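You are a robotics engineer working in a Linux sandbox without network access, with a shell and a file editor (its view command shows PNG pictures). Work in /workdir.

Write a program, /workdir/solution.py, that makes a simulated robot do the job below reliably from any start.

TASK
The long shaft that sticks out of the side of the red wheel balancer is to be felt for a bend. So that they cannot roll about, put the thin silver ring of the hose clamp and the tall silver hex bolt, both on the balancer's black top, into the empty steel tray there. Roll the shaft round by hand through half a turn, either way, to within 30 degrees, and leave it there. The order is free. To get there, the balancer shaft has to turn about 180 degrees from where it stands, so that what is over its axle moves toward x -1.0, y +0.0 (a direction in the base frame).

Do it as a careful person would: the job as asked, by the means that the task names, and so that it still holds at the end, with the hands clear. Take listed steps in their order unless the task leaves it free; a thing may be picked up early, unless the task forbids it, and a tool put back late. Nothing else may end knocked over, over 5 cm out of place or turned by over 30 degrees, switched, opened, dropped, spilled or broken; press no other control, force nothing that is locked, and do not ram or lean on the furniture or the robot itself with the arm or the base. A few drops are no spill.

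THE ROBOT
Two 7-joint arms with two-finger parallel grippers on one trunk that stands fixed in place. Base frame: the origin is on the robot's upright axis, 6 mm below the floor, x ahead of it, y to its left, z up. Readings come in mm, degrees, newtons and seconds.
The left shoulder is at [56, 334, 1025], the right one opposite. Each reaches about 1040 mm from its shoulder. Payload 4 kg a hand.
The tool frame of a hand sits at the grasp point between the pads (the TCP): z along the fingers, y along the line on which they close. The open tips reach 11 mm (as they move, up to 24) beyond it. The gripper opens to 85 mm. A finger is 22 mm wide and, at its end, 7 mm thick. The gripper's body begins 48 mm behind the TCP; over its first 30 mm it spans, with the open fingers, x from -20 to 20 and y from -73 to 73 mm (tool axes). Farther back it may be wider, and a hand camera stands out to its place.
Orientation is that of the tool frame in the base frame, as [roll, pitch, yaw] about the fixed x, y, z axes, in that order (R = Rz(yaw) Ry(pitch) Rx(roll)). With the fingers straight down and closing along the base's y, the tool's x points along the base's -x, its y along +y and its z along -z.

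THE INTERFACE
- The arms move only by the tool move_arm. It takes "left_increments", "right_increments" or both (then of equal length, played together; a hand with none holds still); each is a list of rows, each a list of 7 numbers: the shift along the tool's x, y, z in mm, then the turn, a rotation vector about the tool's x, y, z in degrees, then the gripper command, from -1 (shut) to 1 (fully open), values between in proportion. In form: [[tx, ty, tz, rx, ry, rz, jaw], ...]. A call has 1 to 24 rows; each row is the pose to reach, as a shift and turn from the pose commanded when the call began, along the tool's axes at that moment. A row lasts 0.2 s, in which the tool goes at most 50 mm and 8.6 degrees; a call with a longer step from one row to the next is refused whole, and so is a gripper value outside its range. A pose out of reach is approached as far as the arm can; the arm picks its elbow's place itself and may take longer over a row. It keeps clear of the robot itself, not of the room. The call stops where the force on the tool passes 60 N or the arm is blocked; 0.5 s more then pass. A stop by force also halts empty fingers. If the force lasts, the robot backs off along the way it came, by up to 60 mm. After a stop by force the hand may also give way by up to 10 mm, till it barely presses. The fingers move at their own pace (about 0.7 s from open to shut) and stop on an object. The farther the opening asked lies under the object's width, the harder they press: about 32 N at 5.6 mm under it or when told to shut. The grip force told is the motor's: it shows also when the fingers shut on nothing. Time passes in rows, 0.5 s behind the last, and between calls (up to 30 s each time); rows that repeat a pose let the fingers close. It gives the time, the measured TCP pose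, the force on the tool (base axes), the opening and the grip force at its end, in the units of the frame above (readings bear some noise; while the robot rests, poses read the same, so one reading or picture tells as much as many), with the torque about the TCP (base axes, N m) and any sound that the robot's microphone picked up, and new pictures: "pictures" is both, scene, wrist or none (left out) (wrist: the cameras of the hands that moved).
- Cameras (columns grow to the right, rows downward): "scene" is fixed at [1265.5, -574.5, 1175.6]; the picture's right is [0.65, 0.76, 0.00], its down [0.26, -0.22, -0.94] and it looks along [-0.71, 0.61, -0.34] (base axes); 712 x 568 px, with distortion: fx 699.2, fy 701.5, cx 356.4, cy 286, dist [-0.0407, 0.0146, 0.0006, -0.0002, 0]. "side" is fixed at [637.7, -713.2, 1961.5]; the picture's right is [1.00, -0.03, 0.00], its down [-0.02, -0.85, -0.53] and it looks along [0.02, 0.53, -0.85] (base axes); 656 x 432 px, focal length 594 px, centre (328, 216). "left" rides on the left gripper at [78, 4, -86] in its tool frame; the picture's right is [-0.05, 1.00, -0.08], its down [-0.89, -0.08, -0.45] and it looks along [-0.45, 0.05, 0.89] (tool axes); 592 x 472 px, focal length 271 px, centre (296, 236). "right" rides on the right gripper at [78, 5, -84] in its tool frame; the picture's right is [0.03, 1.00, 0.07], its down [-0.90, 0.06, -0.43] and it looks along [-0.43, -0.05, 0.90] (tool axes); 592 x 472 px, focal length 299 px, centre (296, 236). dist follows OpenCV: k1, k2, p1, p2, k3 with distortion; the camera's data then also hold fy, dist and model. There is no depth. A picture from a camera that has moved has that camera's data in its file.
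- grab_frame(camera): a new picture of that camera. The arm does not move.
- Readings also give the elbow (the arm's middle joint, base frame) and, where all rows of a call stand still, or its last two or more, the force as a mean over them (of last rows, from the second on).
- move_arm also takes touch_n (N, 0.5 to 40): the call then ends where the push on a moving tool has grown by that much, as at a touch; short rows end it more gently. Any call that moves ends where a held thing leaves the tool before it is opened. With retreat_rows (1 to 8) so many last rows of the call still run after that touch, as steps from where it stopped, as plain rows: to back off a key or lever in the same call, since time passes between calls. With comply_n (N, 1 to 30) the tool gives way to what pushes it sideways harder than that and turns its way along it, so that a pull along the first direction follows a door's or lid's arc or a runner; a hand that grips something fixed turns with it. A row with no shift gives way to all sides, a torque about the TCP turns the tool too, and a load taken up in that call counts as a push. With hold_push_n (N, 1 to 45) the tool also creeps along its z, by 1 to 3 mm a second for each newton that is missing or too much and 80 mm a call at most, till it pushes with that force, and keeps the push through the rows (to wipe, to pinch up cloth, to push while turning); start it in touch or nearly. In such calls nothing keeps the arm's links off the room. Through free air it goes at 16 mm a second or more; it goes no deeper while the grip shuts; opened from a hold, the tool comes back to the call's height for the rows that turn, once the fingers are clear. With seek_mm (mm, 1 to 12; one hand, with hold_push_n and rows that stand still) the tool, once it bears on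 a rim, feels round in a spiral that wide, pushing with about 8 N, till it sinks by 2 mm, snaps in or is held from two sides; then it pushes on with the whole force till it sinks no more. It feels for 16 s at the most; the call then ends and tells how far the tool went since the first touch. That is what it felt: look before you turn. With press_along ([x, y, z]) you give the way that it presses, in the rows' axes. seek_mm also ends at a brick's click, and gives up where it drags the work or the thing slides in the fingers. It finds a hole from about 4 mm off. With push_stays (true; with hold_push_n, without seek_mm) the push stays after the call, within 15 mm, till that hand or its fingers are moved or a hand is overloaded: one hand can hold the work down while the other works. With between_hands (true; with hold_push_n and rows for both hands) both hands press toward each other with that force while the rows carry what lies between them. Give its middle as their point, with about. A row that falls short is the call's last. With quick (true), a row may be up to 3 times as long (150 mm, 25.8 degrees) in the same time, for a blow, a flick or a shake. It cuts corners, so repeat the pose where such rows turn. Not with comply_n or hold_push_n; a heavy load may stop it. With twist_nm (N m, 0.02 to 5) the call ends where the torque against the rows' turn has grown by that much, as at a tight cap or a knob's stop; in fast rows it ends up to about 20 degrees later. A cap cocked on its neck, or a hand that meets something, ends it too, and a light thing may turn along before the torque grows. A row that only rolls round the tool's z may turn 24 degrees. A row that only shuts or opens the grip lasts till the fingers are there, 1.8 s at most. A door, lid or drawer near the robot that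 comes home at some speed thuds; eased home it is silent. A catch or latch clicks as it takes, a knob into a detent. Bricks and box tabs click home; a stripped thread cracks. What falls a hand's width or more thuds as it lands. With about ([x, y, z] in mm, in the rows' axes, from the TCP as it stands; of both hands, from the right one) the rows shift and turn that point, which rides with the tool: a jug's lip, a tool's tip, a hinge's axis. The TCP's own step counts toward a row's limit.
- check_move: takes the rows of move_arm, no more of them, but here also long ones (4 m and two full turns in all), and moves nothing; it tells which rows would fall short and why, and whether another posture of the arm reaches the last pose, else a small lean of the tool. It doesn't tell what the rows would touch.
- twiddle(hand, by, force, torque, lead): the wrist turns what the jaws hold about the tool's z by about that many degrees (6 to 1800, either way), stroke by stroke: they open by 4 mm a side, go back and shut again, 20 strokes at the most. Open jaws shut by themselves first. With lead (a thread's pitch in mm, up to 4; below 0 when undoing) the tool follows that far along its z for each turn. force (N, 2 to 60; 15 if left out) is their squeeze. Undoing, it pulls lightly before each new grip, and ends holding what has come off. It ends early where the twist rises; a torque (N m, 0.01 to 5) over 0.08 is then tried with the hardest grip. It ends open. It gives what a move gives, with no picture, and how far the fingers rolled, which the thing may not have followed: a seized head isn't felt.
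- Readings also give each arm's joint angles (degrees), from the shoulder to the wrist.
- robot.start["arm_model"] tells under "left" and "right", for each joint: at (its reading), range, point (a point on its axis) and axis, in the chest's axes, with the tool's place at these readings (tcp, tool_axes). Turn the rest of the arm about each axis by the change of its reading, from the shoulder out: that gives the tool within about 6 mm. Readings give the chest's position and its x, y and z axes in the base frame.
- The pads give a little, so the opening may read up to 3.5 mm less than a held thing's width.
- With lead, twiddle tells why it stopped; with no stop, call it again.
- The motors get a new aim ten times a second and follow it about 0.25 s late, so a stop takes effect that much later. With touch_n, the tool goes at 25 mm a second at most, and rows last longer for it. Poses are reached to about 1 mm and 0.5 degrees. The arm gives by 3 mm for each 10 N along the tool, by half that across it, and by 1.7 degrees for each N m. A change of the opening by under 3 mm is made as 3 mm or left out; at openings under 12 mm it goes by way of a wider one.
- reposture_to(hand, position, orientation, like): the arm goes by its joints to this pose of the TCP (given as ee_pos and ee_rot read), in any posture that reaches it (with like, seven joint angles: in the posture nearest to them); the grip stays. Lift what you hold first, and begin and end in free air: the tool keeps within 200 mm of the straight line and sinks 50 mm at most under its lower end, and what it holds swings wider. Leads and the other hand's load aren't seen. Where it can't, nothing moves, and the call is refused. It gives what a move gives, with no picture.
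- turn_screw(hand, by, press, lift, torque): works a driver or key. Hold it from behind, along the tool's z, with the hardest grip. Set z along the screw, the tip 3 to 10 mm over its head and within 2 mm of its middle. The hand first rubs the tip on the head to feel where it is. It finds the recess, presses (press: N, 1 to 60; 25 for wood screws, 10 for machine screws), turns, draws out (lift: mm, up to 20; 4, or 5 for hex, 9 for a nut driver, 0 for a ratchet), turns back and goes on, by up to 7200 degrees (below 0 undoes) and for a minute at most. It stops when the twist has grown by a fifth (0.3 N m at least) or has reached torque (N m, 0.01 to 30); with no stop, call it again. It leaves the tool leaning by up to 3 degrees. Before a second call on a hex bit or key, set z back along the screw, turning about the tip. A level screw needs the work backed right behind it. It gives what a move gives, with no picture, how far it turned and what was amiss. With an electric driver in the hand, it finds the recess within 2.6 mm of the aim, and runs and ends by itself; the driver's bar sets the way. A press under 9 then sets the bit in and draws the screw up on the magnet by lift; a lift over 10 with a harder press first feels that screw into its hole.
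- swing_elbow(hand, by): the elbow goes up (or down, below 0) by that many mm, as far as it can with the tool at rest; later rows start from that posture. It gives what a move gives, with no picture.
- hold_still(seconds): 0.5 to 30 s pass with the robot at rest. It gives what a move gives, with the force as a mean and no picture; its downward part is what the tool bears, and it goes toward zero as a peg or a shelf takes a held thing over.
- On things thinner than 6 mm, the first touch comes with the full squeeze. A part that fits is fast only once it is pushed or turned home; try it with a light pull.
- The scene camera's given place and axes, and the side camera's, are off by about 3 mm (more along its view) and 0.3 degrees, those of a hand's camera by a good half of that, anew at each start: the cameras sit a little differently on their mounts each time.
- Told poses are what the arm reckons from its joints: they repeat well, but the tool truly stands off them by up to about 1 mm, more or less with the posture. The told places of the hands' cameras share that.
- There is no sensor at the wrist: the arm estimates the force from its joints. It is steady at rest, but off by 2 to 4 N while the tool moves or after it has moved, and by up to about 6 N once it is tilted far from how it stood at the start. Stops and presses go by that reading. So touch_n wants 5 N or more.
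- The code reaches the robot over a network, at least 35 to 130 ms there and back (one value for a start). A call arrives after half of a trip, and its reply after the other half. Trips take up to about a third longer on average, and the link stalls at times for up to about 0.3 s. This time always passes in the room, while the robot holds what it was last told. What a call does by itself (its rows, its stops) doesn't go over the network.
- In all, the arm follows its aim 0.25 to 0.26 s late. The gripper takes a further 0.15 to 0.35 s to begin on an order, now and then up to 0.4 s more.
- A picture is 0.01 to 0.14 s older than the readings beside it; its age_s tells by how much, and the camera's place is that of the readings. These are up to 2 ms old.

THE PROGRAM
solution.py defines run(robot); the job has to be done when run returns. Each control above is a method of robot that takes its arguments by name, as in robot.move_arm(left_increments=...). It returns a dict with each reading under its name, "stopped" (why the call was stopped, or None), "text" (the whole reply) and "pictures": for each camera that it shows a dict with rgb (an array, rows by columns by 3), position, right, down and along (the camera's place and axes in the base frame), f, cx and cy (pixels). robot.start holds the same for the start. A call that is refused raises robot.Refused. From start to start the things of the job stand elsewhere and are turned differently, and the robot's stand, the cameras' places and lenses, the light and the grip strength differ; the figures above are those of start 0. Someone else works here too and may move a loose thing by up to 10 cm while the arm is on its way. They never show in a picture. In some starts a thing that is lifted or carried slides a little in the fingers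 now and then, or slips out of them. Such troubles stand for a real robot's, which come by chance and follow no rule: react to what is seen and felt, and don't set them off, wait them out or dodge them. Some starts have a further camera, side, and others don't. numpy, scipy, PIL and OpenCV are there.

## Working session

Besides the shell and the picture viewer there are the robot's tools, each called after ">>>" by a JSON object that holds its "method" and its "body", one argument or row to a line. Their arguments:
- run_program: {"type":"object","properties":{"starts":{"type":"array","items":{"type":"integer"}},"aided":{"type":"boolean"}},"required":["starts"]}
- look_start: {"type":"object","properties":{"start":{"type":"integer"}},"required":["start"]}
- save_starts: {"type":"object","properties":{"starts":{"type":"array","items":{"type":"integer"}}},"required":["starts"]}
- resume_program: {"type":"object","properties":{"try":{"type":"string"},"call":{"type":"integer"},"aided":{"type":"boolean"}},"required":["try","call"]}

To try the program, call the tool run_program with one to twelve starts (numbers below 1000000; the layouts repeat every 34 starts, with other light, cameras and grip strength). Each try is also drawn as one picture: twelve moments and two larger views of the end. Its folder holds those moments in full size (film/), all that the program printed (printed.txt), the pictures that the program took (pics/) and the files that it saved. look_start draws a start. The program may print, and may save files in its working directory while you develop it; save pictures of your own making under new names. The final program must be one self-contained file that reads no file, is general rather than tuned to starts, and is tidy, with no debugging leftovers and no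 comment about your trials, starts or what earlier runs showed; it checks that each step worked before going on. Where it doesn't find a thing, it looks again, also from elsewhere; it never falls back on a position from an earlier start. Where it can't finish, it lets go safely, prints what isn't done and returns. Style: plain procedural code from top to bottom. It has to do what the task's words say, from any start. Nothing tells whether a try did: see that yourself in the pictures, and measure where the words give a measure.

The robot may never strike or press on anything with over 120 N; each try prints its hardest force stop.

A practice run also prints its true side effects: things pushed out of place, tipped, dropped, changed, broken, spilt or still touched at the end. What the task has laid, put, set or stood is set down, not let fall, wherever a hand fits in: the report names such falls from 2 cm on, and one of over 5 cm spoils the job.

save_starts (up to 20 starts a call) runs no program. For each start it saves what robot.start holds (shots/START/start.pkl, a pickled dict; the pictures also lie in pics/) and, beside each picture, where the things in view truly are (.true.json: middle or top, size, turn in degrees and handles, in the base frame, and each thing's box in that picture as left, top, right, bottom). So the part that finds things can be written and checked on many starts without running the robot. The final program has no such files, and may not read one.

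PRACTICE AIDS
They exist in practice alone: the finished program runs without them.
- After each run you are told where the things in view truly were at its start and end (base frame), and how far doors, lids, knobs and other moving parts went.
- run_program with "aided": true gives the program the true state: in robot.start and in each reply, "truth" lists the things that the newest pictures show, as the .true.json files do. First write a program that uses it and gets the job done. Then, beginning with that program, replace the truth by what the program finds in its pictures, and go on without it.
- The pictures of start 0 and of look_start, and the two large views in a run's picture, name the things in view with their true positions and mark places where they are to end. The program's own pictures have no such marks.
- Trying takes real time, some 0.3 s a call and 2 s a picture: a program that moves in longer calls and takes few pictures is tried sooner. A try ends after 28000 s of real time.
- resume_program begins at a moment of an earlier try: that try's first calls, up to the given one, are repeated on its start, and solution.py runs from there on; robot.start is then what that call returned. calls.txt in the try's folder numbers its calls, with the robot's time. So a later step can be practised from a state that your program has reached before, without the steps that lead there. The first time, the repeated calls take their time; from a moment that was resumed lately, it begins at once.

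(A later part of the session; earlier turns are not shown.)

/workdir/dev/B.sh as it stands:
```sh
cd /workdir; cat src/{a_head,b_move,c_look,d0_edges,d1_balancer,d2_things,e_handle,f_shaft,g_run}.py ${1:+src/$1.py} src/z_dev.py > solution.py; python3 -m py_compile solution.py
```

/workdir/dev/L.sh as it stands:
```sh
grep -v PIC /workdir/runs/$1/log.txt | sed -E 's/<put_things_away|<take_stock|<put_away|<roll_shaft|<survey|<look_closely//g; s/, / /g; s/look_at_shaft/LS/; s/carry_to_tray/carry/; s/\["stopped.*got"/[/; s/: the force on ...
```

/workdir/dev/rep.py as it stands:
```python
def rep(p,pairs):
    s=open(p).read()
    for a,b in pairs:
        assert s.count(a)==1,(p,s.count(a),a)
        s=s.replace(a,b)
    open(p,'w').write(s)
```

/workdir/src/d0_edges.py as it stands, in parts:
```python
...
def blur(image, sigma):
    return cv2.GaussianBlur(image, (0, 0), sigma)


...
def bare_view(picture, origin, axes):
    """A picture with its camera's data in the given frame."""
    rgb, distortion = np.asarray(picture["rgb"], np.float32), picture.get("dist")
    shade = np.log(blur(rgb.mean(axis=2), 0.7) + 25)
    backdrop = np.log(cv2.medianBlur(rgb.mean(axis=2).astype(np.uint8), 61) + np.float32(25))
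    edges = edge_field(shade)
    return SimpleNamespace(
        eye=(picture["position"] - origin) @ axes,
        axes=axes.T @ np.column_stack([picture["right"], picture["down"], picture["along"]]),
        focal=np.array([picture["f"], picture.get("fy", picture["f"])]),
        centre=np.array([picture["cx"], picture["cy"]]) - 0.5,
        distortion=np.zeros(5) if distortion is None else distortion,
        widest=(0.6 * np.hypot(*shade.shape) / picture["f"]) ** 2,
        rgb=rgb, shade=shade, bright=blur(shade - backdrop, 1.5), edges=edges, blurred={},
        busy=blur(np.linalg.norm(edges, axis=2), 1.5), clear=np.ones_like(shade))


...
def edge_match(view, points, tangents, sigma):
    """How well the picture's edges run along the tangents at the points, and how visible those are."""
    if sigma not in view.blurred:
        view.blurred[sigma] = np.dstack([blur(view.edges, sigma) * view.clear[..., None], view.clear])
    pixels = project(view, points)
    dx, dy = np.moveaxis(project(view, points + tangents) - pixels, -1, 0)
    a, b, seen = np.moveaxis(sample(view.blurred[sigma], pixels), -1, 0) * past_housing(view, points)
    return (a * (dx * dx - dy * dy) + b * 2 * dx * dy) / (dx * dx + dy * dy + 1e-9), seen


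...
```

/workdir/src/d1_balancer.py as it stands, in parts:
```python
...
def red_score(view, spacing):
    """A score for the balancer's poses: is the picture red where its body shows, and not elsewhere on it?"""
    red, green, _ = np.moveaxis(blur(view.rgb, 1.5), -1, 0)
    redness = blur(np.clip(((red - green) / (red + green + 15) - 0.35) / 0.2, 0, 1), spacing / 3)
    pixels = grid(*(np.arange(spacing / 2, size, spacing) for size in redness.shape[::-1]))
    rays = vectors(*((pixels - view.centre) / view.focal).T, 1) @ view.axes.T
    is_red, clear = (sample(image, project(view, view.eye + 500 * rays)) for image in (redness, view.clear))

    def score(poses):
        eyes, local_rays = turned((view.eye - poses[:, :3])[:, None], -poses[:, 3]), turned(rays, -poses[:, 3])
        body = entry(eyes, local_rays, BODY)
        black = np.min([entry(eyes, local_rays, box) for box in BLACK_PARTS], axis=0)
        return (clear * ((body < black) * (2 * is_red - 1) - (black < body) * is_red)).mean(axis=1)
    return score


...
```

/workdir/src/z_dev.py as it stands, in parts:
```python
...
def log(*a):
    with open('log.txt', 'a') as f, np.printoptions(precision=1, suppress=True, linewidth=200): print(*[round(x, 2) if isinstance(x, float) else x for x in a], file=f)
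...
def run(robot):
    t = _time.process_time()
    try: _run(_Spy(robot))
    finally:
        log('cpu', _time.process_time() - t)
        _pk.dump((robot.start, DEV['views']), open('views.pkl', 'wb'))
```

>>> {"method": "run_program", "body": {
  "starts": [172,173,174,175,176,177,178,179,180,181]
}}

```text
start 172: the program ran to its end; ended at 336 s after 154 calls; force stops 0; side effects: none; picture: runs/015_start172/film.png
truly, at the start (base frame, mm): hose clamp middle [605.0, -413.0, 770.0], turned -177.0 degrees; parts tray middle [453.0, -535.0, 782.0], turned 38.0 degrees; M12 x 50 hex bolt middle [784.0, -616.0, 793.0], turned 172.0 degrees; balancer shaft middle [208.0, -834.0, 677.0], turned to -0.0 degrees (shut 0.0, open 360.0); wheel weight middle [496.0, -343.0, 771.0], turned -31.0 degrees; wheel weight middle [554.0, -319.0, 770.0], turned -51.0 degrees; pin punch middle [503.0, -698.0, 770.0], turned 13.0 degrees; wheel weight middle [588.0, -292.0, 770.0], turned -37.0 degrees; wheel weight middle [623.0, -237.0, 770.0], turned -38.0 degrees; balancer spin button middle [837.0, -636.0, 1021.0], slid to -0.0 (shut 0.0, open 4.0)
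truly, at the end (base frame, mm): hose clamp middle [494.0, -502.0, 774.0], turned 180.0 degrees; parts tray middle [453.0, -535.0, 782.0], turned 38.0 degrees; M12 x 50 hex bolt middle [409.0, -568.0, 797.0], turned 168.0 degrees; balancer shaft middle [208.0, -834.0, 677.0], turned to 181.2 degrees (shut 0.0, open 360.0); wheel weight middle [496.0, -343.0, 771.0], turned -31.0 degrees; wheel weight middle [554.0, -319.0, 770.0], turned -51.0 degrees; wheel weight middle [588.0, -292.0, 770.0], turned -37.0 degrees; wheel weight middle [623.0, -237.0, 770.0], turned -38.0 degrees
truly, parts that move: balancer shaft turns from 0 (shut) to 360 (open) degrees: -0 at the start, -0 to 181.2 on the way, 181.2 at the end; balancer spin button slides from 0 (shut) to 4 (open) mm: -0 at the start, -0 to -0 on the way, -0 at the end; balancer calibrate button slides from 0 (shut) to 4 (open) mm: -0 at the start, -0 to -0 on the way, -0 at the end; balancer mode switch turns from 0 (shut) to 90 (open) degrees: -0 at the start, -0 to -0 on the way, -0 at the end; balancer power switch turns from 0 (shut) to 90 (open) degrees: 0 at the start, 0 to 0 on the way, 0 at the end

start 173: the program ran to its end; ended at 418 s after 191 calls; force stops 0; side effects: none; picture: runs/015_start173/film.png
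truly, at the start (base frame, mm): hose clamp middle [640.0, 286.0, 772.0], turned -78.0 degrees; parts tray middle [669.0, 51.0, 784.0], turned -166.0 degrees; M12 x 50 hex bolt middle [938.0, 20.0, 794.0], turned -108.0 degrees; balancer shaft middle [703.0, -390.0, 678.0], turned to -0.0 degrees (shut 0.0, open 360.0); wheel weight middle [573.0, 223.0, 772.0], turned 1.0 degrees; wheel weight middle [576.0, 166.0, 772.0], turned 11.0 degrees; wheel weight middle [577.0, 263.0, 772.0], turned 10.0 degrees; wheel weight middle [576.0, 306.0, 772.0], turned 5.0 degrees
truly, at the end (base frame, mm): hose clamp middle [646.0, 41.0, 776.0], turned -80.0 degrees; parts tray middle [669.0, 51.0, 784.0], turned -166.0 degrees; M12 x 50 hex bolt middle [721.0, 64.0, 798.0], turned -70.0 degrees; balancer shaft middle [703.0, -390.0, 678.0], turned to 183.3 degrees (shut 0.0, open 360.0); wheel weight middle [576.0, 306.0, 772.0], turned 5.0 degrees; wheel weight middle [577.0, 263.0, 772.0], turned 10.0 degrees; wheel weight middle [573.0, 223.0, 772.0], turned 1.0 degrees; wheel weight middle [576.0, 166.0, 772.0], turned 11.0 degrees
truly, parts that move: balancer shaft turns from 0 (shut) to 360 (open) degrees: -0 at the start, -0 to 183.3 on the way, 183.3 at the end; balancer calibrate button slides from 0 (shut) to 4 (open) mm: -0 at the start, -0 to -0 on the way, -0 at the end; balancer mode switch turns from 0 (shut) to 90 (open) degrees: 0 at the start, 0 to 0 on the way, 0 at the end; balancer spin button slides from 0 (shut) to 4 (open) mm: -0 at the start, -0 to -0 on the way, -0 at the end; balancer power switch turns from 0 (shut) to 90 (open) degrees: 0 at the start, 0 to 0 on the way, 0 at the end
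Looking again, since the hose clamp is not in the fingers.

start 174: the simulator could not run this start; take another

start 175: the program ran to its end; ended at 403 s after 184 calls; force stops 0; side effects: none; picture: runs/015_start175/film.png
truly, at the start (base frame, mm): hose clamp middle [862.0, 114.0, 763.0], turned -9.0 degrees; parts tray middle [646.0, 66.0, 774.0], turned 90.0 degrees; M12 x 50 hex bolt middle [961.0, 115.0, 786.0], turned -21.0 degrees; balancer shaft middle [664.0, -298.0, 670.0], turned to -0.0 degrees (shut 0.0, open 360.0); wheel weight middle [616.0, 271.0, 764.0], turned 0.0 degrees; wheel weight middle [636.0, 324.0, 763.0], turned -13.0 degrees; wheel weight middle [646.0, 370.0, 763.0], turned -1.0 degrees; wheel weight middle [647.0, 417.0, 764.0], turned -4.0 degrees
truly, at the end (base frame, mm): hose clamp middle [674.0, 178.0, 767.0], turned 31.0 degrees; parts tray middle [670.0, 118.0, 774.0], turned 90.0 degrees; M12 x 50 hex bolt middle [690.0, 62.0, 790.0], turned -63.0 degrees; balancer shaft middle [664.0, -298.0, 670.0], turned to 184.6 degrees (shut 0.0, open 360.0); wheel weight middle [616.0, 271.0, 764.0], turned 0.0 degrees; wheel weight middle [636.0, 324.0, 763.0], turned -13.0 degrees; wheel weight middle [646.0, 370.0, 763.0], turned -1.0 degrees; wheel weight middle [647.0, 417.0, 764.0], turned -4.0 degrees
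truly, parts that move: balancer shaft turns from 0 (shut) to 360 (open) degrees: -0 at the start, -0.1 to 184.6 on the way, 184.6 at the end; balancer calibrate button slides from 0 (shut) to 4 (open) mm: -0 at the start, -0 to -0 on the way, -0 at the end; balancer spin button slides from 0 (shut) to 4 (open) mm: -0 at the start, -0 to -0 on the way, -0 at the end; balancer mode switch turns from 0 (shut) to 90 (open) degrees: -0 at the start, -0 to -0 on the way, -0 at the end; balancer power switch turns from 0 (shut) to 90 (open) degrees: -0 at the start, -0 to -0 on the way, -0 at the end
Looking again, since the tray is no longer where it was.

start 176: the program ran to its end; ended at 322 s after 144 calls; force stops 0; side effects: none; picture: runs/015_start176/film.png
truly, at the start (base frame, mm): hose clamp middle [716.0, 327.0, 760.0], turned -138.0 degrees; parts tray middle [672.0, 138.0, 771.0], turned 76.0 degrees; M12 x 50 hex bolt middle [869.0, 179.0, 783.0], turned 29.0 degrees; balancer shaft middle [672.0, -276.0, 667.0], turned to -0.0 degrees (shut 0.0, open 360.0); wheel weight middle [603.0, 312.0, 761.0], turned 3.0 degrees; wheel weight middle [620.0, 359.0, 761.0], turned -16.0 degrees; wheel weight middle [641.0, 408.0, 761.0], turned 2.0 degrees; wheel weight middle [649.0, 456.0, 761.0], turned -1.0 degrees; pin punch middle [806.0, -37.0, 759.0], turned -17.0 degrees
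truly, at the end (base frame, mm): hose clamp middle [683.0, 190.0, 764.0], turned -141.0 degrees; parts tray middle [672.0, 138.0, 771.0], turned 76.0 degrees; M12 x 50 hex bolt middle [676.0, 79.0, 787.0], turned -21.0 degrees; balancer shaft middle [672.0, -276.0, 667.0], turned to 185.6 degrees (shut 0.0, open 360.0); wheel weight middle [603.0, 312.0, 761.0], turned 3.0 degrees; wheel weight middle [620.0, 359.0, 761.0], turned -16.0 degrees; wheel weight middle [641.0, 408.0, 761.0], turned 2.0 degrees; wheel weight middle [649.0, 456.0, 761.0], turned -1.0 degrees
truly, parts that move: balancer shaft turns from 0 (shut) to 360 (open) degrees: -0 at the start, -0 to 185.6 on the way, 185.6 at the end; balancer calibrate button slides from 0 (shut) to 4 (open) mm: -0 at the start, -0 to -0 on the way, -0 at the end; balancer spin button slides from 0 (shut) to 4 (open) mm: -0 at the start, -0 to -0 on the way, -0 at the end; balancer mode switch turns from 0 (shut) to 90 (open) degrees: 0 at the start, 0 to 0 on the way, 0 at the end; balancer power switch turns from 0 (shut) to 90 (open) degrees: -0 at the start, -0 to -0 on the way, -0 at the end

start 177: the simulator could not run this start; take another

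start 178: the program ran to its end; ended at 308 s after 144 calls; force stops 0; side effects: none; picture: runs/015_start178/film.png
truly, at the start (base frame, mm): hose clamp middle [737.0, 390.0, 765.0], turned -62.0 degrees; parts tray middle [660.0, 69.0, 776.0], turned 74.0 degrees; M12 x 50 hex bolt middle [902.0, 97.0, 788.0], turned -48.0 degrees; balancer shaft middle [703.0, -329.0, 672.0], turned to -0.0 degrees (shut 0.0, open 360.0); wheel weight middle [627.0, 232.0, 766.0], turned 1.0 degrees; wheel weight middle [646.0, 277.0, 765.0], turned -13.0 degrees; wheel weight middle [658.0, 335.0, 766.0], turned 10.0 degrees; wheel weight middle [643.0, 387.0, 766.0], turned 0.0 degrees
truly, at the end (base frame, mm): hose clamp middle [653.0, 93.0, 769.0], turned -84.0 degrees; parts tray middle [660.0, 69.0, 776.0], turned 74.0 degrees; M12 x 50 hex bolt middle [664.0, 21.0, 792.0], turned -100.0 degrees; balancer shaft middle [703.0, -329.0, 672.0], turned to 185.2 degrees (shut 0.0, open 360.0); wheel weight middle [643.0, 387.0, 766.0], turned 0.0 degrees; wheel weight middle [627.0, 232.0, 766.0], turned 1.0 degrees; wheel weight middle [646.0, 277.0, 765.0], turned -13.0 degrees; wheel weight middle [658.0, 335.0, 766.0], turned 10.0 degrees
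truly, parts that move: balancer shaft turns from 0 (shut) to 360 (open) degrees: -0 at the start, -0.1 to 185.2 on the way, 185.2 at the end; balancer calibrate button slides from 0 (shut) to 4 (open) mm: -0 at the start, -0 to -0 on the way, -0 at the end; balancer mode switch turns from 0 (shut) to 90 (open) degrees: -0 at the start, -0 to -0 on the way, -0 at the end; balancer spin button slides from 0 (shut) to 4 (open) mm: -0 at the start, -0 to -0 on the way, -0 at the end; balancer power switch turns from 0 (shut) to 90 (open) degrees: 0 at the start, 0 to 0 on the way, 0 at the end

start 179: the program ran to its end; ended at 356 s after 156 calls; force stops 0; side effects: none; picture: runs/015_start179/film.png
truly, at the start (base frame, mm): hose clamp middle [772.0, 238.0, 769.0], turned -105.0 degrees; parts tray middle [699.0, 65.0, 781.0], turned 93.0 degrees; M12 x 50 hex bolt middle [920.0, 88.0, 792.0], turned 18.0 degrees; balancer shaft middle [663.0, -393.0, 676.0], turned to -0.0 degrees (shut 0.0, open 360.0)
truly, at the end (base frame, mm): hose clamp middle [698.0, 14.0, 773.0], turned 166.0 degrees; parts tray middle [699.0, 65.0, 781.0], turned 93.0 degrees; M12 x 50 hex bolt middle [699.0, 91.0, 796.0], turned -1.0 degrees; balancer shaft middle [663.0, -393.0, 676.0], turned to 184.2 degrees (shut 0.0, open 360.0); wheel weight middle [638.0, 234.0, 769.0], turned -4.0 degrees; wheel weight middle [663.0, 278.0, 769.0], turned -17.0 degrees; wheel weight middle [676.0, 329.0, 770.0], turned 1.0 degrees; wheel weight middle [697.0, 377.0, 770.0], turned -9.0 degrees
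truly, parts that move: balancer shaft turns from 0 (shut) to 360 (open) degrees: -0 at the start, -0.1 to 184.2 on the way, 184.2 at the end; balancer calibrate button slides from 0 (shut) to 4 (open) mm: -0 at the start, -0 to -0 on the way, -0 at the end; balancer spin button slides from 0 (shut) to 4 (open) mm: -0 at the start, -0 to -0 on the way, -0 at the end; balancer mode switch turns from 0 (shut) to 90 (open) degrees: 0 at the start, 0 to 0 on the way, 0 at the end; balancer power switch turns from 0 (shut) to 90 (open) degrees: 0 at the start, 0 to 0 on the way, 0 at the end

start 180: the program ran to its end; ended at 386 s after 177 calls; force stops 0; side effects: none; picture: runs/015_start180/film.png
truly, at the start (base frame, mm): hose clamp middle [722.0, 286.0, 767.0], turned 56.0 degrees; parts tray middle [729.0, 45.0, 778.0], turned -10.0 degrees; M12 x 50 hex bolt middle [909.0, 36.0, 790.0], turned -128.0 degrees; balancer shaft middle [742.0, -390.0, 674.0], turned to -0.0 degrees (shut 0.0, open 360.0); wheel weight middle [614.0, 198.0, 768.0], turned 4.0 degrees; wheel weight middle [620.0, 257.0, 768.0], turned -12.0 degrees; wheel weight middle [637.0, 297.0, 768.0], turned 7.0 degrees; wheel weight middle [628.0, 345.0, 768.0], turned 2.0 degrees
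truly, at the end (base frame, mm): hose clamp middle [682.0, 56.0, 771.0], turned 24.0 degrees; parts tray middle [729.0, 45.0, 778.0], turned -10.0 degrees; M12 x 50 hex bolt middle [782.0, 57.0, 794.0], turned -98.0 degrees; balancer shaft middle [742.0, -390.0, 674.0], turned to 185.0 degrees (shut 0.0, open 360.0); wheel weight middle [628.0, 345.0, 768.0], turned 2.0 degrees; wheel weight middle [620.0, 257.0, 768.0], turned -12.0 degrees; wheel weight middle [637.0, 297.0, 768.0], turned 7.0 degrees; wheel weight middle [614.0, 198.0, 768.0], turned 4.0 degrees
truly, parts that move: balancer shaft turns from 0 (shut) to 360 (open) degrees: -0 at the start, -0.1 to 185 on the way, 185 at the end; balancer calibrate button slides from 0 (shut) to 4 (open) mm: -0 at the start, -0 to -0 on the way, -0 at the end; balancer mode switch turns from 0 (shut) to 90 (open) degrees: 0 at the start, 0 to 0 on the way, 0 at the end; balancer spin button slides from 0 (shut) to 4 (open) mm: -0 at the start, -0 to -0 on the way, -0 at the end; balancer power switch turns from 0 (shut) to 90 (open) degrees: -0 at the start, -0 to -0 on the way, -0 at the end
Looking again, since the hose clamp is not in the fingers.

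start 181: the program ran to its end; ended at 321 s after 143 calls; force stops 0; side effects: none; picture: runs/015_start181/film.png
truly, at the start (base frame, mm): hose clamp middle [839.0, 125.0, 762.0], turned -139.0 degrees; parts tray middle [643.0, 69.0, 773.0], turned 98.0 degrees; M12 x 50 hex bolt middle [897.0, 48.0, 784.0], turned 43.0 degrees; balancer shaft middle [624.0, -352.0, 668.0], turned to -0.0 degrees (shut 0.0, open 360.0); pin punch middle [807.0, -38.0, 761.0], turned 15.0 degrees
truly, at the end (base frame, mm): hose clamp middle [635.0, 92.0, 766.0], turned -147.0 degrees; parts tray middle [643.0, 69.0, 773.0], turned 98.0 degrees; M12 x 50 hex bolt middle [669.0, 23.0, 788.0], turned -7.0 degrees; balancer shaft middle [624.0, -352.0, 668.0], turned to 182.3 degrees (shut 0.0, open 360.0); wheel weight middle [600.0, 307.0, 762.0], turned -10.0 degrees; wheel weight middle [586.0, 260.0, 762.0], turned -6.0 degrees; wheel weight middle [610.0, 356.0, 762.0], turned -1.0 degrees; wheel weight middle [602.0, 400.0, 761.0], turned -1.0 degrees
truly, parts that move: balancer shaft turns from 0 (shut) to 360 (open) degrees: -0 at the start, -0.1 to 182.3 on the way, 182.3 at the end; balancer calibrate button slides from 0 (shut) to 4 (open) mm: -0 at the start, -0 to -0 on the way, -0 at the end; balancer spin button slides from 0 (shut) to 4 (open) mm: -0 at the start, -0 to -0 on the way, -0 at the end
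```

```bash
cd /workdir; ls runs/015_start174 runs/015_start177 2>&1 | head; for r in 173 180; do echo == $r; bash dev/L.sh 015_start$r | sed -E 's/q \[.*elbY//' | grep -E "# (grip|ring|moved)|pick_up|carry|slide" | cut -c1-150 | head -34; done; echo == 175;  bash dev/L.sh 015_start175 | sed -E 's/q \[.*elbY//' | grep -E "# (grip|tray|moved)|carry|put_back" | cut -c1-150 | head -20
```

```text
runs/015_start174:
log.txt
pics
printed.txt
solution.py

runs/015_start177:
log.txt
pics
printed.txt
== 173
# ring 0.78 13.0 671.5 0.5 20.75
# ring 0.86 12.5 671.0 0.5 20.75
# grip hose clamp [ 10.6 667.1  20.7] -25.72 0 66 7.25 4.75
32 73.8 l set_opening<pick_up [552.1 235.3 887.6] F [1.0 -3.2 0.5] w 66.4 0.0  774  
33 75.5 l move<travel<pick_up [637.2 286.5 846.6] F [-0.2 -3.2 -0.2] w 66.4 0.0  789  
# moved? hose clamp 1.0 0.8
35 78.0 l lower_to_touch<pick_up [636.6 285.5 802.1] F [0.2 -2.7 1.3] w 66.4 0.1  785  
36 82.1 l lower_to_touch<pick_up [636.8 286.2 782.9] F [-1.6 -2.3 2.1] w 66.4 0.0  784 stopped in row 17 (left hand): the force on the tool changed by
37 83.3 l move<pick_up [636.5 286.1 788.1] F [-1.0 -2.3 0.3] w 66.4 0.0  784  
38 84.2 l move<pick_up [636.2 286.9 787.2] F [-0.7 -1.4 0.3] w 66.4 0.1  787  
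39 86.5 l set_opening<pick_up [636.5 285.9 789.6] F [0.0 -2.0 5.8] w 0.0 18.3  786  
# ring 0.78 42.0 596.5 1.0 20.75
# grip bolt [274.9 372.   39.7] -26.08 45 40 10.72 1.28
67 136.4 l set_opening<pick_up [833.2 -7.6 870.0] F [-0.4 -2.3 -1.1] w 40.0 0.1  489  
68 138.3 l move<travel<pick_up [892.1 37.1 847.6] F [0.4 -3.0 -2.2] w 40.0 0.2  634  
# moved? bolt 1.0 0.48
70 143.1 l pick_up [931.2 22.7 803.3] F [0.4 -3.9 -2.3] w 40.0 0.0  619  
71 144.9 l set_opening<pick_up [931.3 22.7 803.7] F [0.5 -3.9 -2.3] w 12.1 24.3  619  
72 147.8 l move<carry [931.6 22.3 881.4] F [-0.5 -2.9 -2.3] w 12.1 24.6  621  
73 151.5 l move<travel<carry [714.0 62.3 879.3] F [-1.0 -1.8 -1.5] w 12.1 25.6  471  
# moved? tray 0.41092953 0.74
75 154.9 l lower_to_touch<carry [714.2 62.0 831.8] F [0.3 -2.2 -1.2] w 12.1 25.3  451  
76 159.6 l lower_to_touch<carry [714.3 62.3 807.9] F [-1.2 -1.7 0.7] w 12.1 24.5  442 stopped in row 20 (left hand): the force on the tool changed by 
# ring 0.87 41.0 596.5 1.0 20.5
92 184.2 l set_opening<slide_clear [594.2 170.6 881.7] F [-0.9 -2.8 -0.3] w 0.0 18.3  712  
93 186.3 l move<travel<slide_clear [678.5 220.8 872.1] F [-0.9 -1.8 0.1] w 0.0 17.7  690  
94 189.3 l lower_to_touch<slide_clear [678.6 220.3 814.8] F [1.8 -2.4 -1.3] w 0.0 17.5  682  
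95 192.1 l lower_to_touch<slide_clear [679.1 220.5 803.3] F [0.3 -1.5 0.7] w 0.0 17.3  680 stopped in row 11 (left hand): the force on the tool change
96 196.3 l slide_clear [643.6 216.5 803.4] F [0.3 -3.5 1.7] w 0.0 15.5  675  
97 198.1 l move<rise<slide_clear [643.8 216.6 874.9] F [-1.5 -2.7 1.0] w 0.0 17.6  687  
98 200.3 l set_opening<slide_clear [643.5 216.6 874.5] F [-2.0 -1.9 -0.7] w 85.1 0.1  688  
# ring 0.85 4.5 596.5 -0.5 20.75
# grip hose clamp [  2.  599.7  24.2] -52.0 15 58 4.83 7.17
105 209.6 l set_opening<pick_up [592.9 169.7 882.0] F [1.2 -3.0 1.0] w 58.0 0.1  713  
== 180
# ring 0.68 8.0 661.0 0.5 19.5
# ring 0.8 8.0 661.5 0.5 19.75
# grip hose clamp [  6.9 660.8  23.2] 32.89 5 56 2.48 9.52
32 70.5 l set_opening<pick_up [641.8 223.3 878.1] F [0.4 1.1 0.5] w 56.4 0.0  745  
33 73.4 l move<travel<pick_up [717.9 281.3 843.5] F [0.4 0.3 1.2] w 56.4 0.0  712  
# moved? hose clamp 1.0 0.78
35 76.0 l lower_to_touch<pick_up [718.0 281.1 799.7] F [-0.5 -0.5 0.8] w 56.4 0.0  710  
36 79.8 l lower_to_touch<pick_up [718.4 281.0 781.9] F [-2.5 -1.1 2.7] w 56.4 0.0  709 stopped in row 16 (left hand): the force on the tool changed by
37 81.0 l move<pick_up [717.5 281.6 786.7] F [-0.4 0.7 0.7] w 56.4 0.1  710  
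38 82.0 l move<pick_up [717.8 281.5 784.2] F [-0.6 0.7 0.4] w 56.4 0.1  709  
39 83.8 l set_opening<pick_up [717.5 282.4 785.9] F [-0.7 0.5 2.8] w 0.0 34.8  710  
# ring 0.74 -43.0 615.0 0.0 19.75
# grip bolt [181.2 408.4  40.1] -21.92 40 40 8.2 3.8
67 134.8 l set_opening<pick_up [814.5 -3.8 866.0] F [-1.2 -0.5 1.4] w 40.0 0.0  464  
68 136.9 l move<travel<pick_up [867.0 49.8 847.1] F [0.2 -1.1 0.1] w 40.0 0.1  598  
# moved? bolt 1.0 0.4
70 141.7 l pick_up [902.3 36.9 800.9] F [-1.5 -0.5 1.6] w 40.0 0.2  588  
71 143.5 l set_opening<pick_up [902.3 37.0 801.0] F [-1.1 -1.7 1.5] w 10.8 43.8  589  
72 146.2 l move<carry [902.7 36.2 877.7] F [-0.5 -1.7 -2.5] w 10.8 44.1  593  
73 148.9 l move<travel<carry [776.0 54.9 876.6] F [-1.4 -2.1 -0.1] w 10.8 43.4  447  
# moved? tray 0.41258073 0.75
75 152.2 l lower_to_touch<carry [775.7 54.7 827.4] F [-1.6 -1.7 -2.0] w 10.8 43.2  437  
76 156.7 l lower_to_touch<carry [775.8 53.9 804.8] F [0.3 1.2 0.9] w 10.8 44.0  432 stopped in row 19 (left hand): the force on the tool changed by as
# ring 0.79 -43.5 615.0 0.5 19.75
# grip hose clamp [-42.5 619.9  20.8] -11.92 0 66 7.3 4.7
92 178.8 l set_opening<pick_up [579.4 185.2 883.6] F [-0.5 -0.6 0.3] w 66.4 0.0  651  
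93 181.2 l move<travel<pick_up [670.8 237.6 842.6] F [0.3 0.3 1.4] w 66.4 0.1  656  
# moved? hose clamp 1.0 0.75
95 183.8 l lower_to_touch<pick_up [670.6 238.1 798.1] F [0.6 -0.6 1.8] w 66.4 0.1  654  
96 187.8 l lower_to_touch<pick_up [670.3 238.0 778.6] F [-1.4 0.1 3.0] w 66.4 0.0  652 stopped in row 17 (left hand): the force on the tool changed by
97 189.8 l move<pick_up [669.2 239.5 783.3] F [-0.1 0.3 1.3] w 66.4 0.0  654  
98 190.8 l move<pick_up [670.2 237.8 782.5] F [0.3 0.0 2.0] w 66.4 0.1  653  
99 192.6 l set_opening<pick_up [670.7 237.6 782.7] F [-1.5 0.5 1.1] w 50.0 42.6  653  
100 194.9 l move<carry [670.2 239.0 835.6] F [0.2 -0.6 -0.7] w 50.0 42.5  656  
== 175
# tray 0.81 -33.34 350.96 33.0 92.7 257.0 165.0
# grip hose clamp [168.7 411.2  24.6] -12.81 30 58 3.9 8.1
# moved? hose clamp 1.0 0.78
40 82.5 l move<carry [849.9 116.4 835.4] F [0.5 0.8 -0.7] w 40.9 36.2  555  
41 86.0 l move<travel<carry [657.9 121.1 834.4] F [0.0 1.0 0.6] w 40.9 35.6  411  
# moved? tray 0.3549862 0.0
43 87.1 l move<rise<put_back [657.4 121.1 850.1] F [-0.5 0.0 -0.7] w 40.9 36.0  416  
44 90.5 l move<travel<put_back [850.4 117.1 848.5] F [-0.9 0.6 0.3] w 40.9 35.7  555  
45 95.9 l lower_to_touch<put_back [850.0 116.1 801.1] F [1.4 0.8 -0.2] w 40.9 35.9  550  
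46 99.2 l lower_to_touch<put_back [850.8 115.7 781.9] F [-0.6 2.3 0.4] w 40.9 35.5  548 stopped in row 14 (left hand): the force on the tool changed b
# tray 0.8 -11.53 403.5 33.5 93.0 257.0 165.0
# grip bolt [274.  414.6  39.7] -11.16 45 40 11.0 1.0
# moved? bolt 1.0 0.37
80 161.1 l move<carry [954.9 115.2 872.5] F [1.1 1.3 0.3] w 10.6 35.5  524  
81 165.6 l move<travel<carry [686.9 66.6 872.5] F [1.4 1.6 -0.8] w 10.6 36.0  732  
# moved? tray 0.41266742 0.68
83 168.9 l lower_to_touch<carry [686.5 66.2 824.4] F [0.4 0.0 0.1] w 10.6 36.1  734  
84 173.7 l lower_to_touch<carry [687.1 66.6 800.0] F [-0.3 0.8 1.0] w 10.6 36.0  735 stopped in row 21 (left hand): the force on the tool changed by a
# grip hose clamp [168.2 410.2  24.7] -12.89 30 57 3.92 8.08
# moved? hose clamp 1.0 0.79
```

```bash
cd /workdir; for r in 174 177; do echo == $r; cat runs/015_start$r/printed.txt; tail -4 runs/015_start$r/log.txt | cut -c1-200; ls -l --time-style=full-iso runs/015_start$r | cut -c24-; done; grep -h ^cpu runs/015_*/log.txt | tr '\n' ' '; free -m; ls -l --time-style=full-iso runs/015_*/log.txt | cut -c30-
```

```text
== 174
135 296.0 l move<travel<look_at<survey<put_things_away [858.7, 118.3, 939.2] F [-1.6, 0.8, -0.6] w 85.2 0.0 q [8, 57, -19, 47, 22, 45, -10] elbY 540  
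136 PIC left look<look_at<survey<put_things_away []
137 298.7 l move<travel<look_at<survey<put_things_away [763.3, 82.3, 945.8] F [-0.4, -0.1, 0.6] w 85.2 0.0 q [11, 51, -20, 52, 19, 57, -9] elbY 529  
138 PIC left look<look_at<survey<put_things_away []

t 17599 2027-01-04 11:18:48.400406212 +0000 log.txt
t  4096 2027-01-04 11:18:48.348481409 +0000 pics
t     0 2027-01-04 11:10:29.874229656 +0000 printed.txt
t 61564 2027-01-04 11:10:29.562143190 +0000 solution.py
== 177
95 192.1 r move<travel<look_at<locate_shaft<roll_shaft [598.9, -206.1, 772.3] F [-1.1, 0.2, 1.4] w 85.2 0.1 q [22, 46, 12, 125, 13, -31, -16] elbY -129  
96 PIC right look<look_at<locate_shaft<roll_shaft []
97 195.4 r move<travel<look_at<locate_shaft<roll_shaft [673.9, -214.7, 804.0] F [-1.3, 0.5, 0.2] w 85.2 0.0 q [6, 58, -10, 59, 9, 66, -4] elbY -204  
98 PIC right look<look_at<locate_shaft<roll_shaft []

t 12869 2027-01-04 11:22:41.300417346 +0000 log.txt
t  4096 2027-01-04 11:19:50.316409172 +0000 pics
t     0 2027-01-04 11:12:50.082487522 +0000 printed.txt
t 61564 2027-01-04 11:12:49.764389067 +0000 solution.py
cpu 107.93 cpu 123.53 cpu 111.32 cpu 107.01 cpu 112.89 cpu 105.23 cpu 121.37 cpu 107.9                total        used        free      shared  buff/cache   available
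Mem:            3984         377        3394          13         439        3606
Swap:              0           0           0
5 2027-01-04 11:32:24.068910105 +0000 runs/015_start172/log.txt
5 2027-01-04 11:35:42.008454669 +0000 runs/015_start173/log.txt
9 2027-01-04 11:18:48.400406212 +0000 runs/015_start174/log.txt
1 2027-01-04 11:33:45.713016624 +0000 runs/015_start175/log.txt
5 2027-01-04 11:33:20.334177717 +0000 runs/015_start176/log.txt
9 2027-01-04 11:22:41.300417346 +0000 runs/015_start177/log.txt
2 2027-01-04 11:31:39.808443090 +0000 runs/015_start178/log.txt
8 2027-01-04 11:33:52.381582421 +0000 runs/015_start179/log.txt
3 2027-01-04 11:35:42.213492263 +0000 runs/015_start180/log.txt
8 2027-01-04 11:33:22.569178417 +0000 runs/015_start181/log.txt
```

```bash
cd /workdir; python3 - <<'EOF'
import sys,re; sys.path.insert(0,'dev')
from rep import rep
rep('src/d0_edges.py',[('''    if sigma not in view.blurred:
        view.blurred[sigma] = np.dstack([blur(view.edges, sigma) * view.clear[..., None], view.clear])
''','''    if sigma not in view.blurred:
        view.blurred = {sigma: np.dstack([blur(view.edges, sigma) * view.clear[..., None], view.clear])}
'''),
('''    rgb, distortion = np.asarray(picture["rgb"], np.float32), picture.get("dist")
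    shade = np.log(blur(rgb.mean(axis=2), 0.7) + 25)
    backdrop = np.log(cv2.medianBlur(rgb.mean(axis=2).astype(np.uint8), 61) + np.float32(25))
''','''    grey, distortion = np.float32(picture["rgb"]).mean(axis=2), picture.get("dist")
    shade = np.log(blur(grey, 0.7) + 25)
    backdrop = np.log(cv2.medianBlur(grey.astype(np.uint8), 61) + np.float32(25))
'''),('rgb=rgb, shade','rgb=picture["rgb"], shade')])
rep('src/d1_balancer.py',[('blur(view.rgb, 1.5)','blur(np.float32(view.rgb), 1.5)')])
rep('src/z_dev.py',[("log('cpu', _time.process_time() - t)","import resource; log('cpu', _time.process_time() - t, resource.getrusage(resource.RUSAGE_SELF).ru_maxrss // 1024)")])
EOF
bash dev/B.sh
```

```text
(no output)
```

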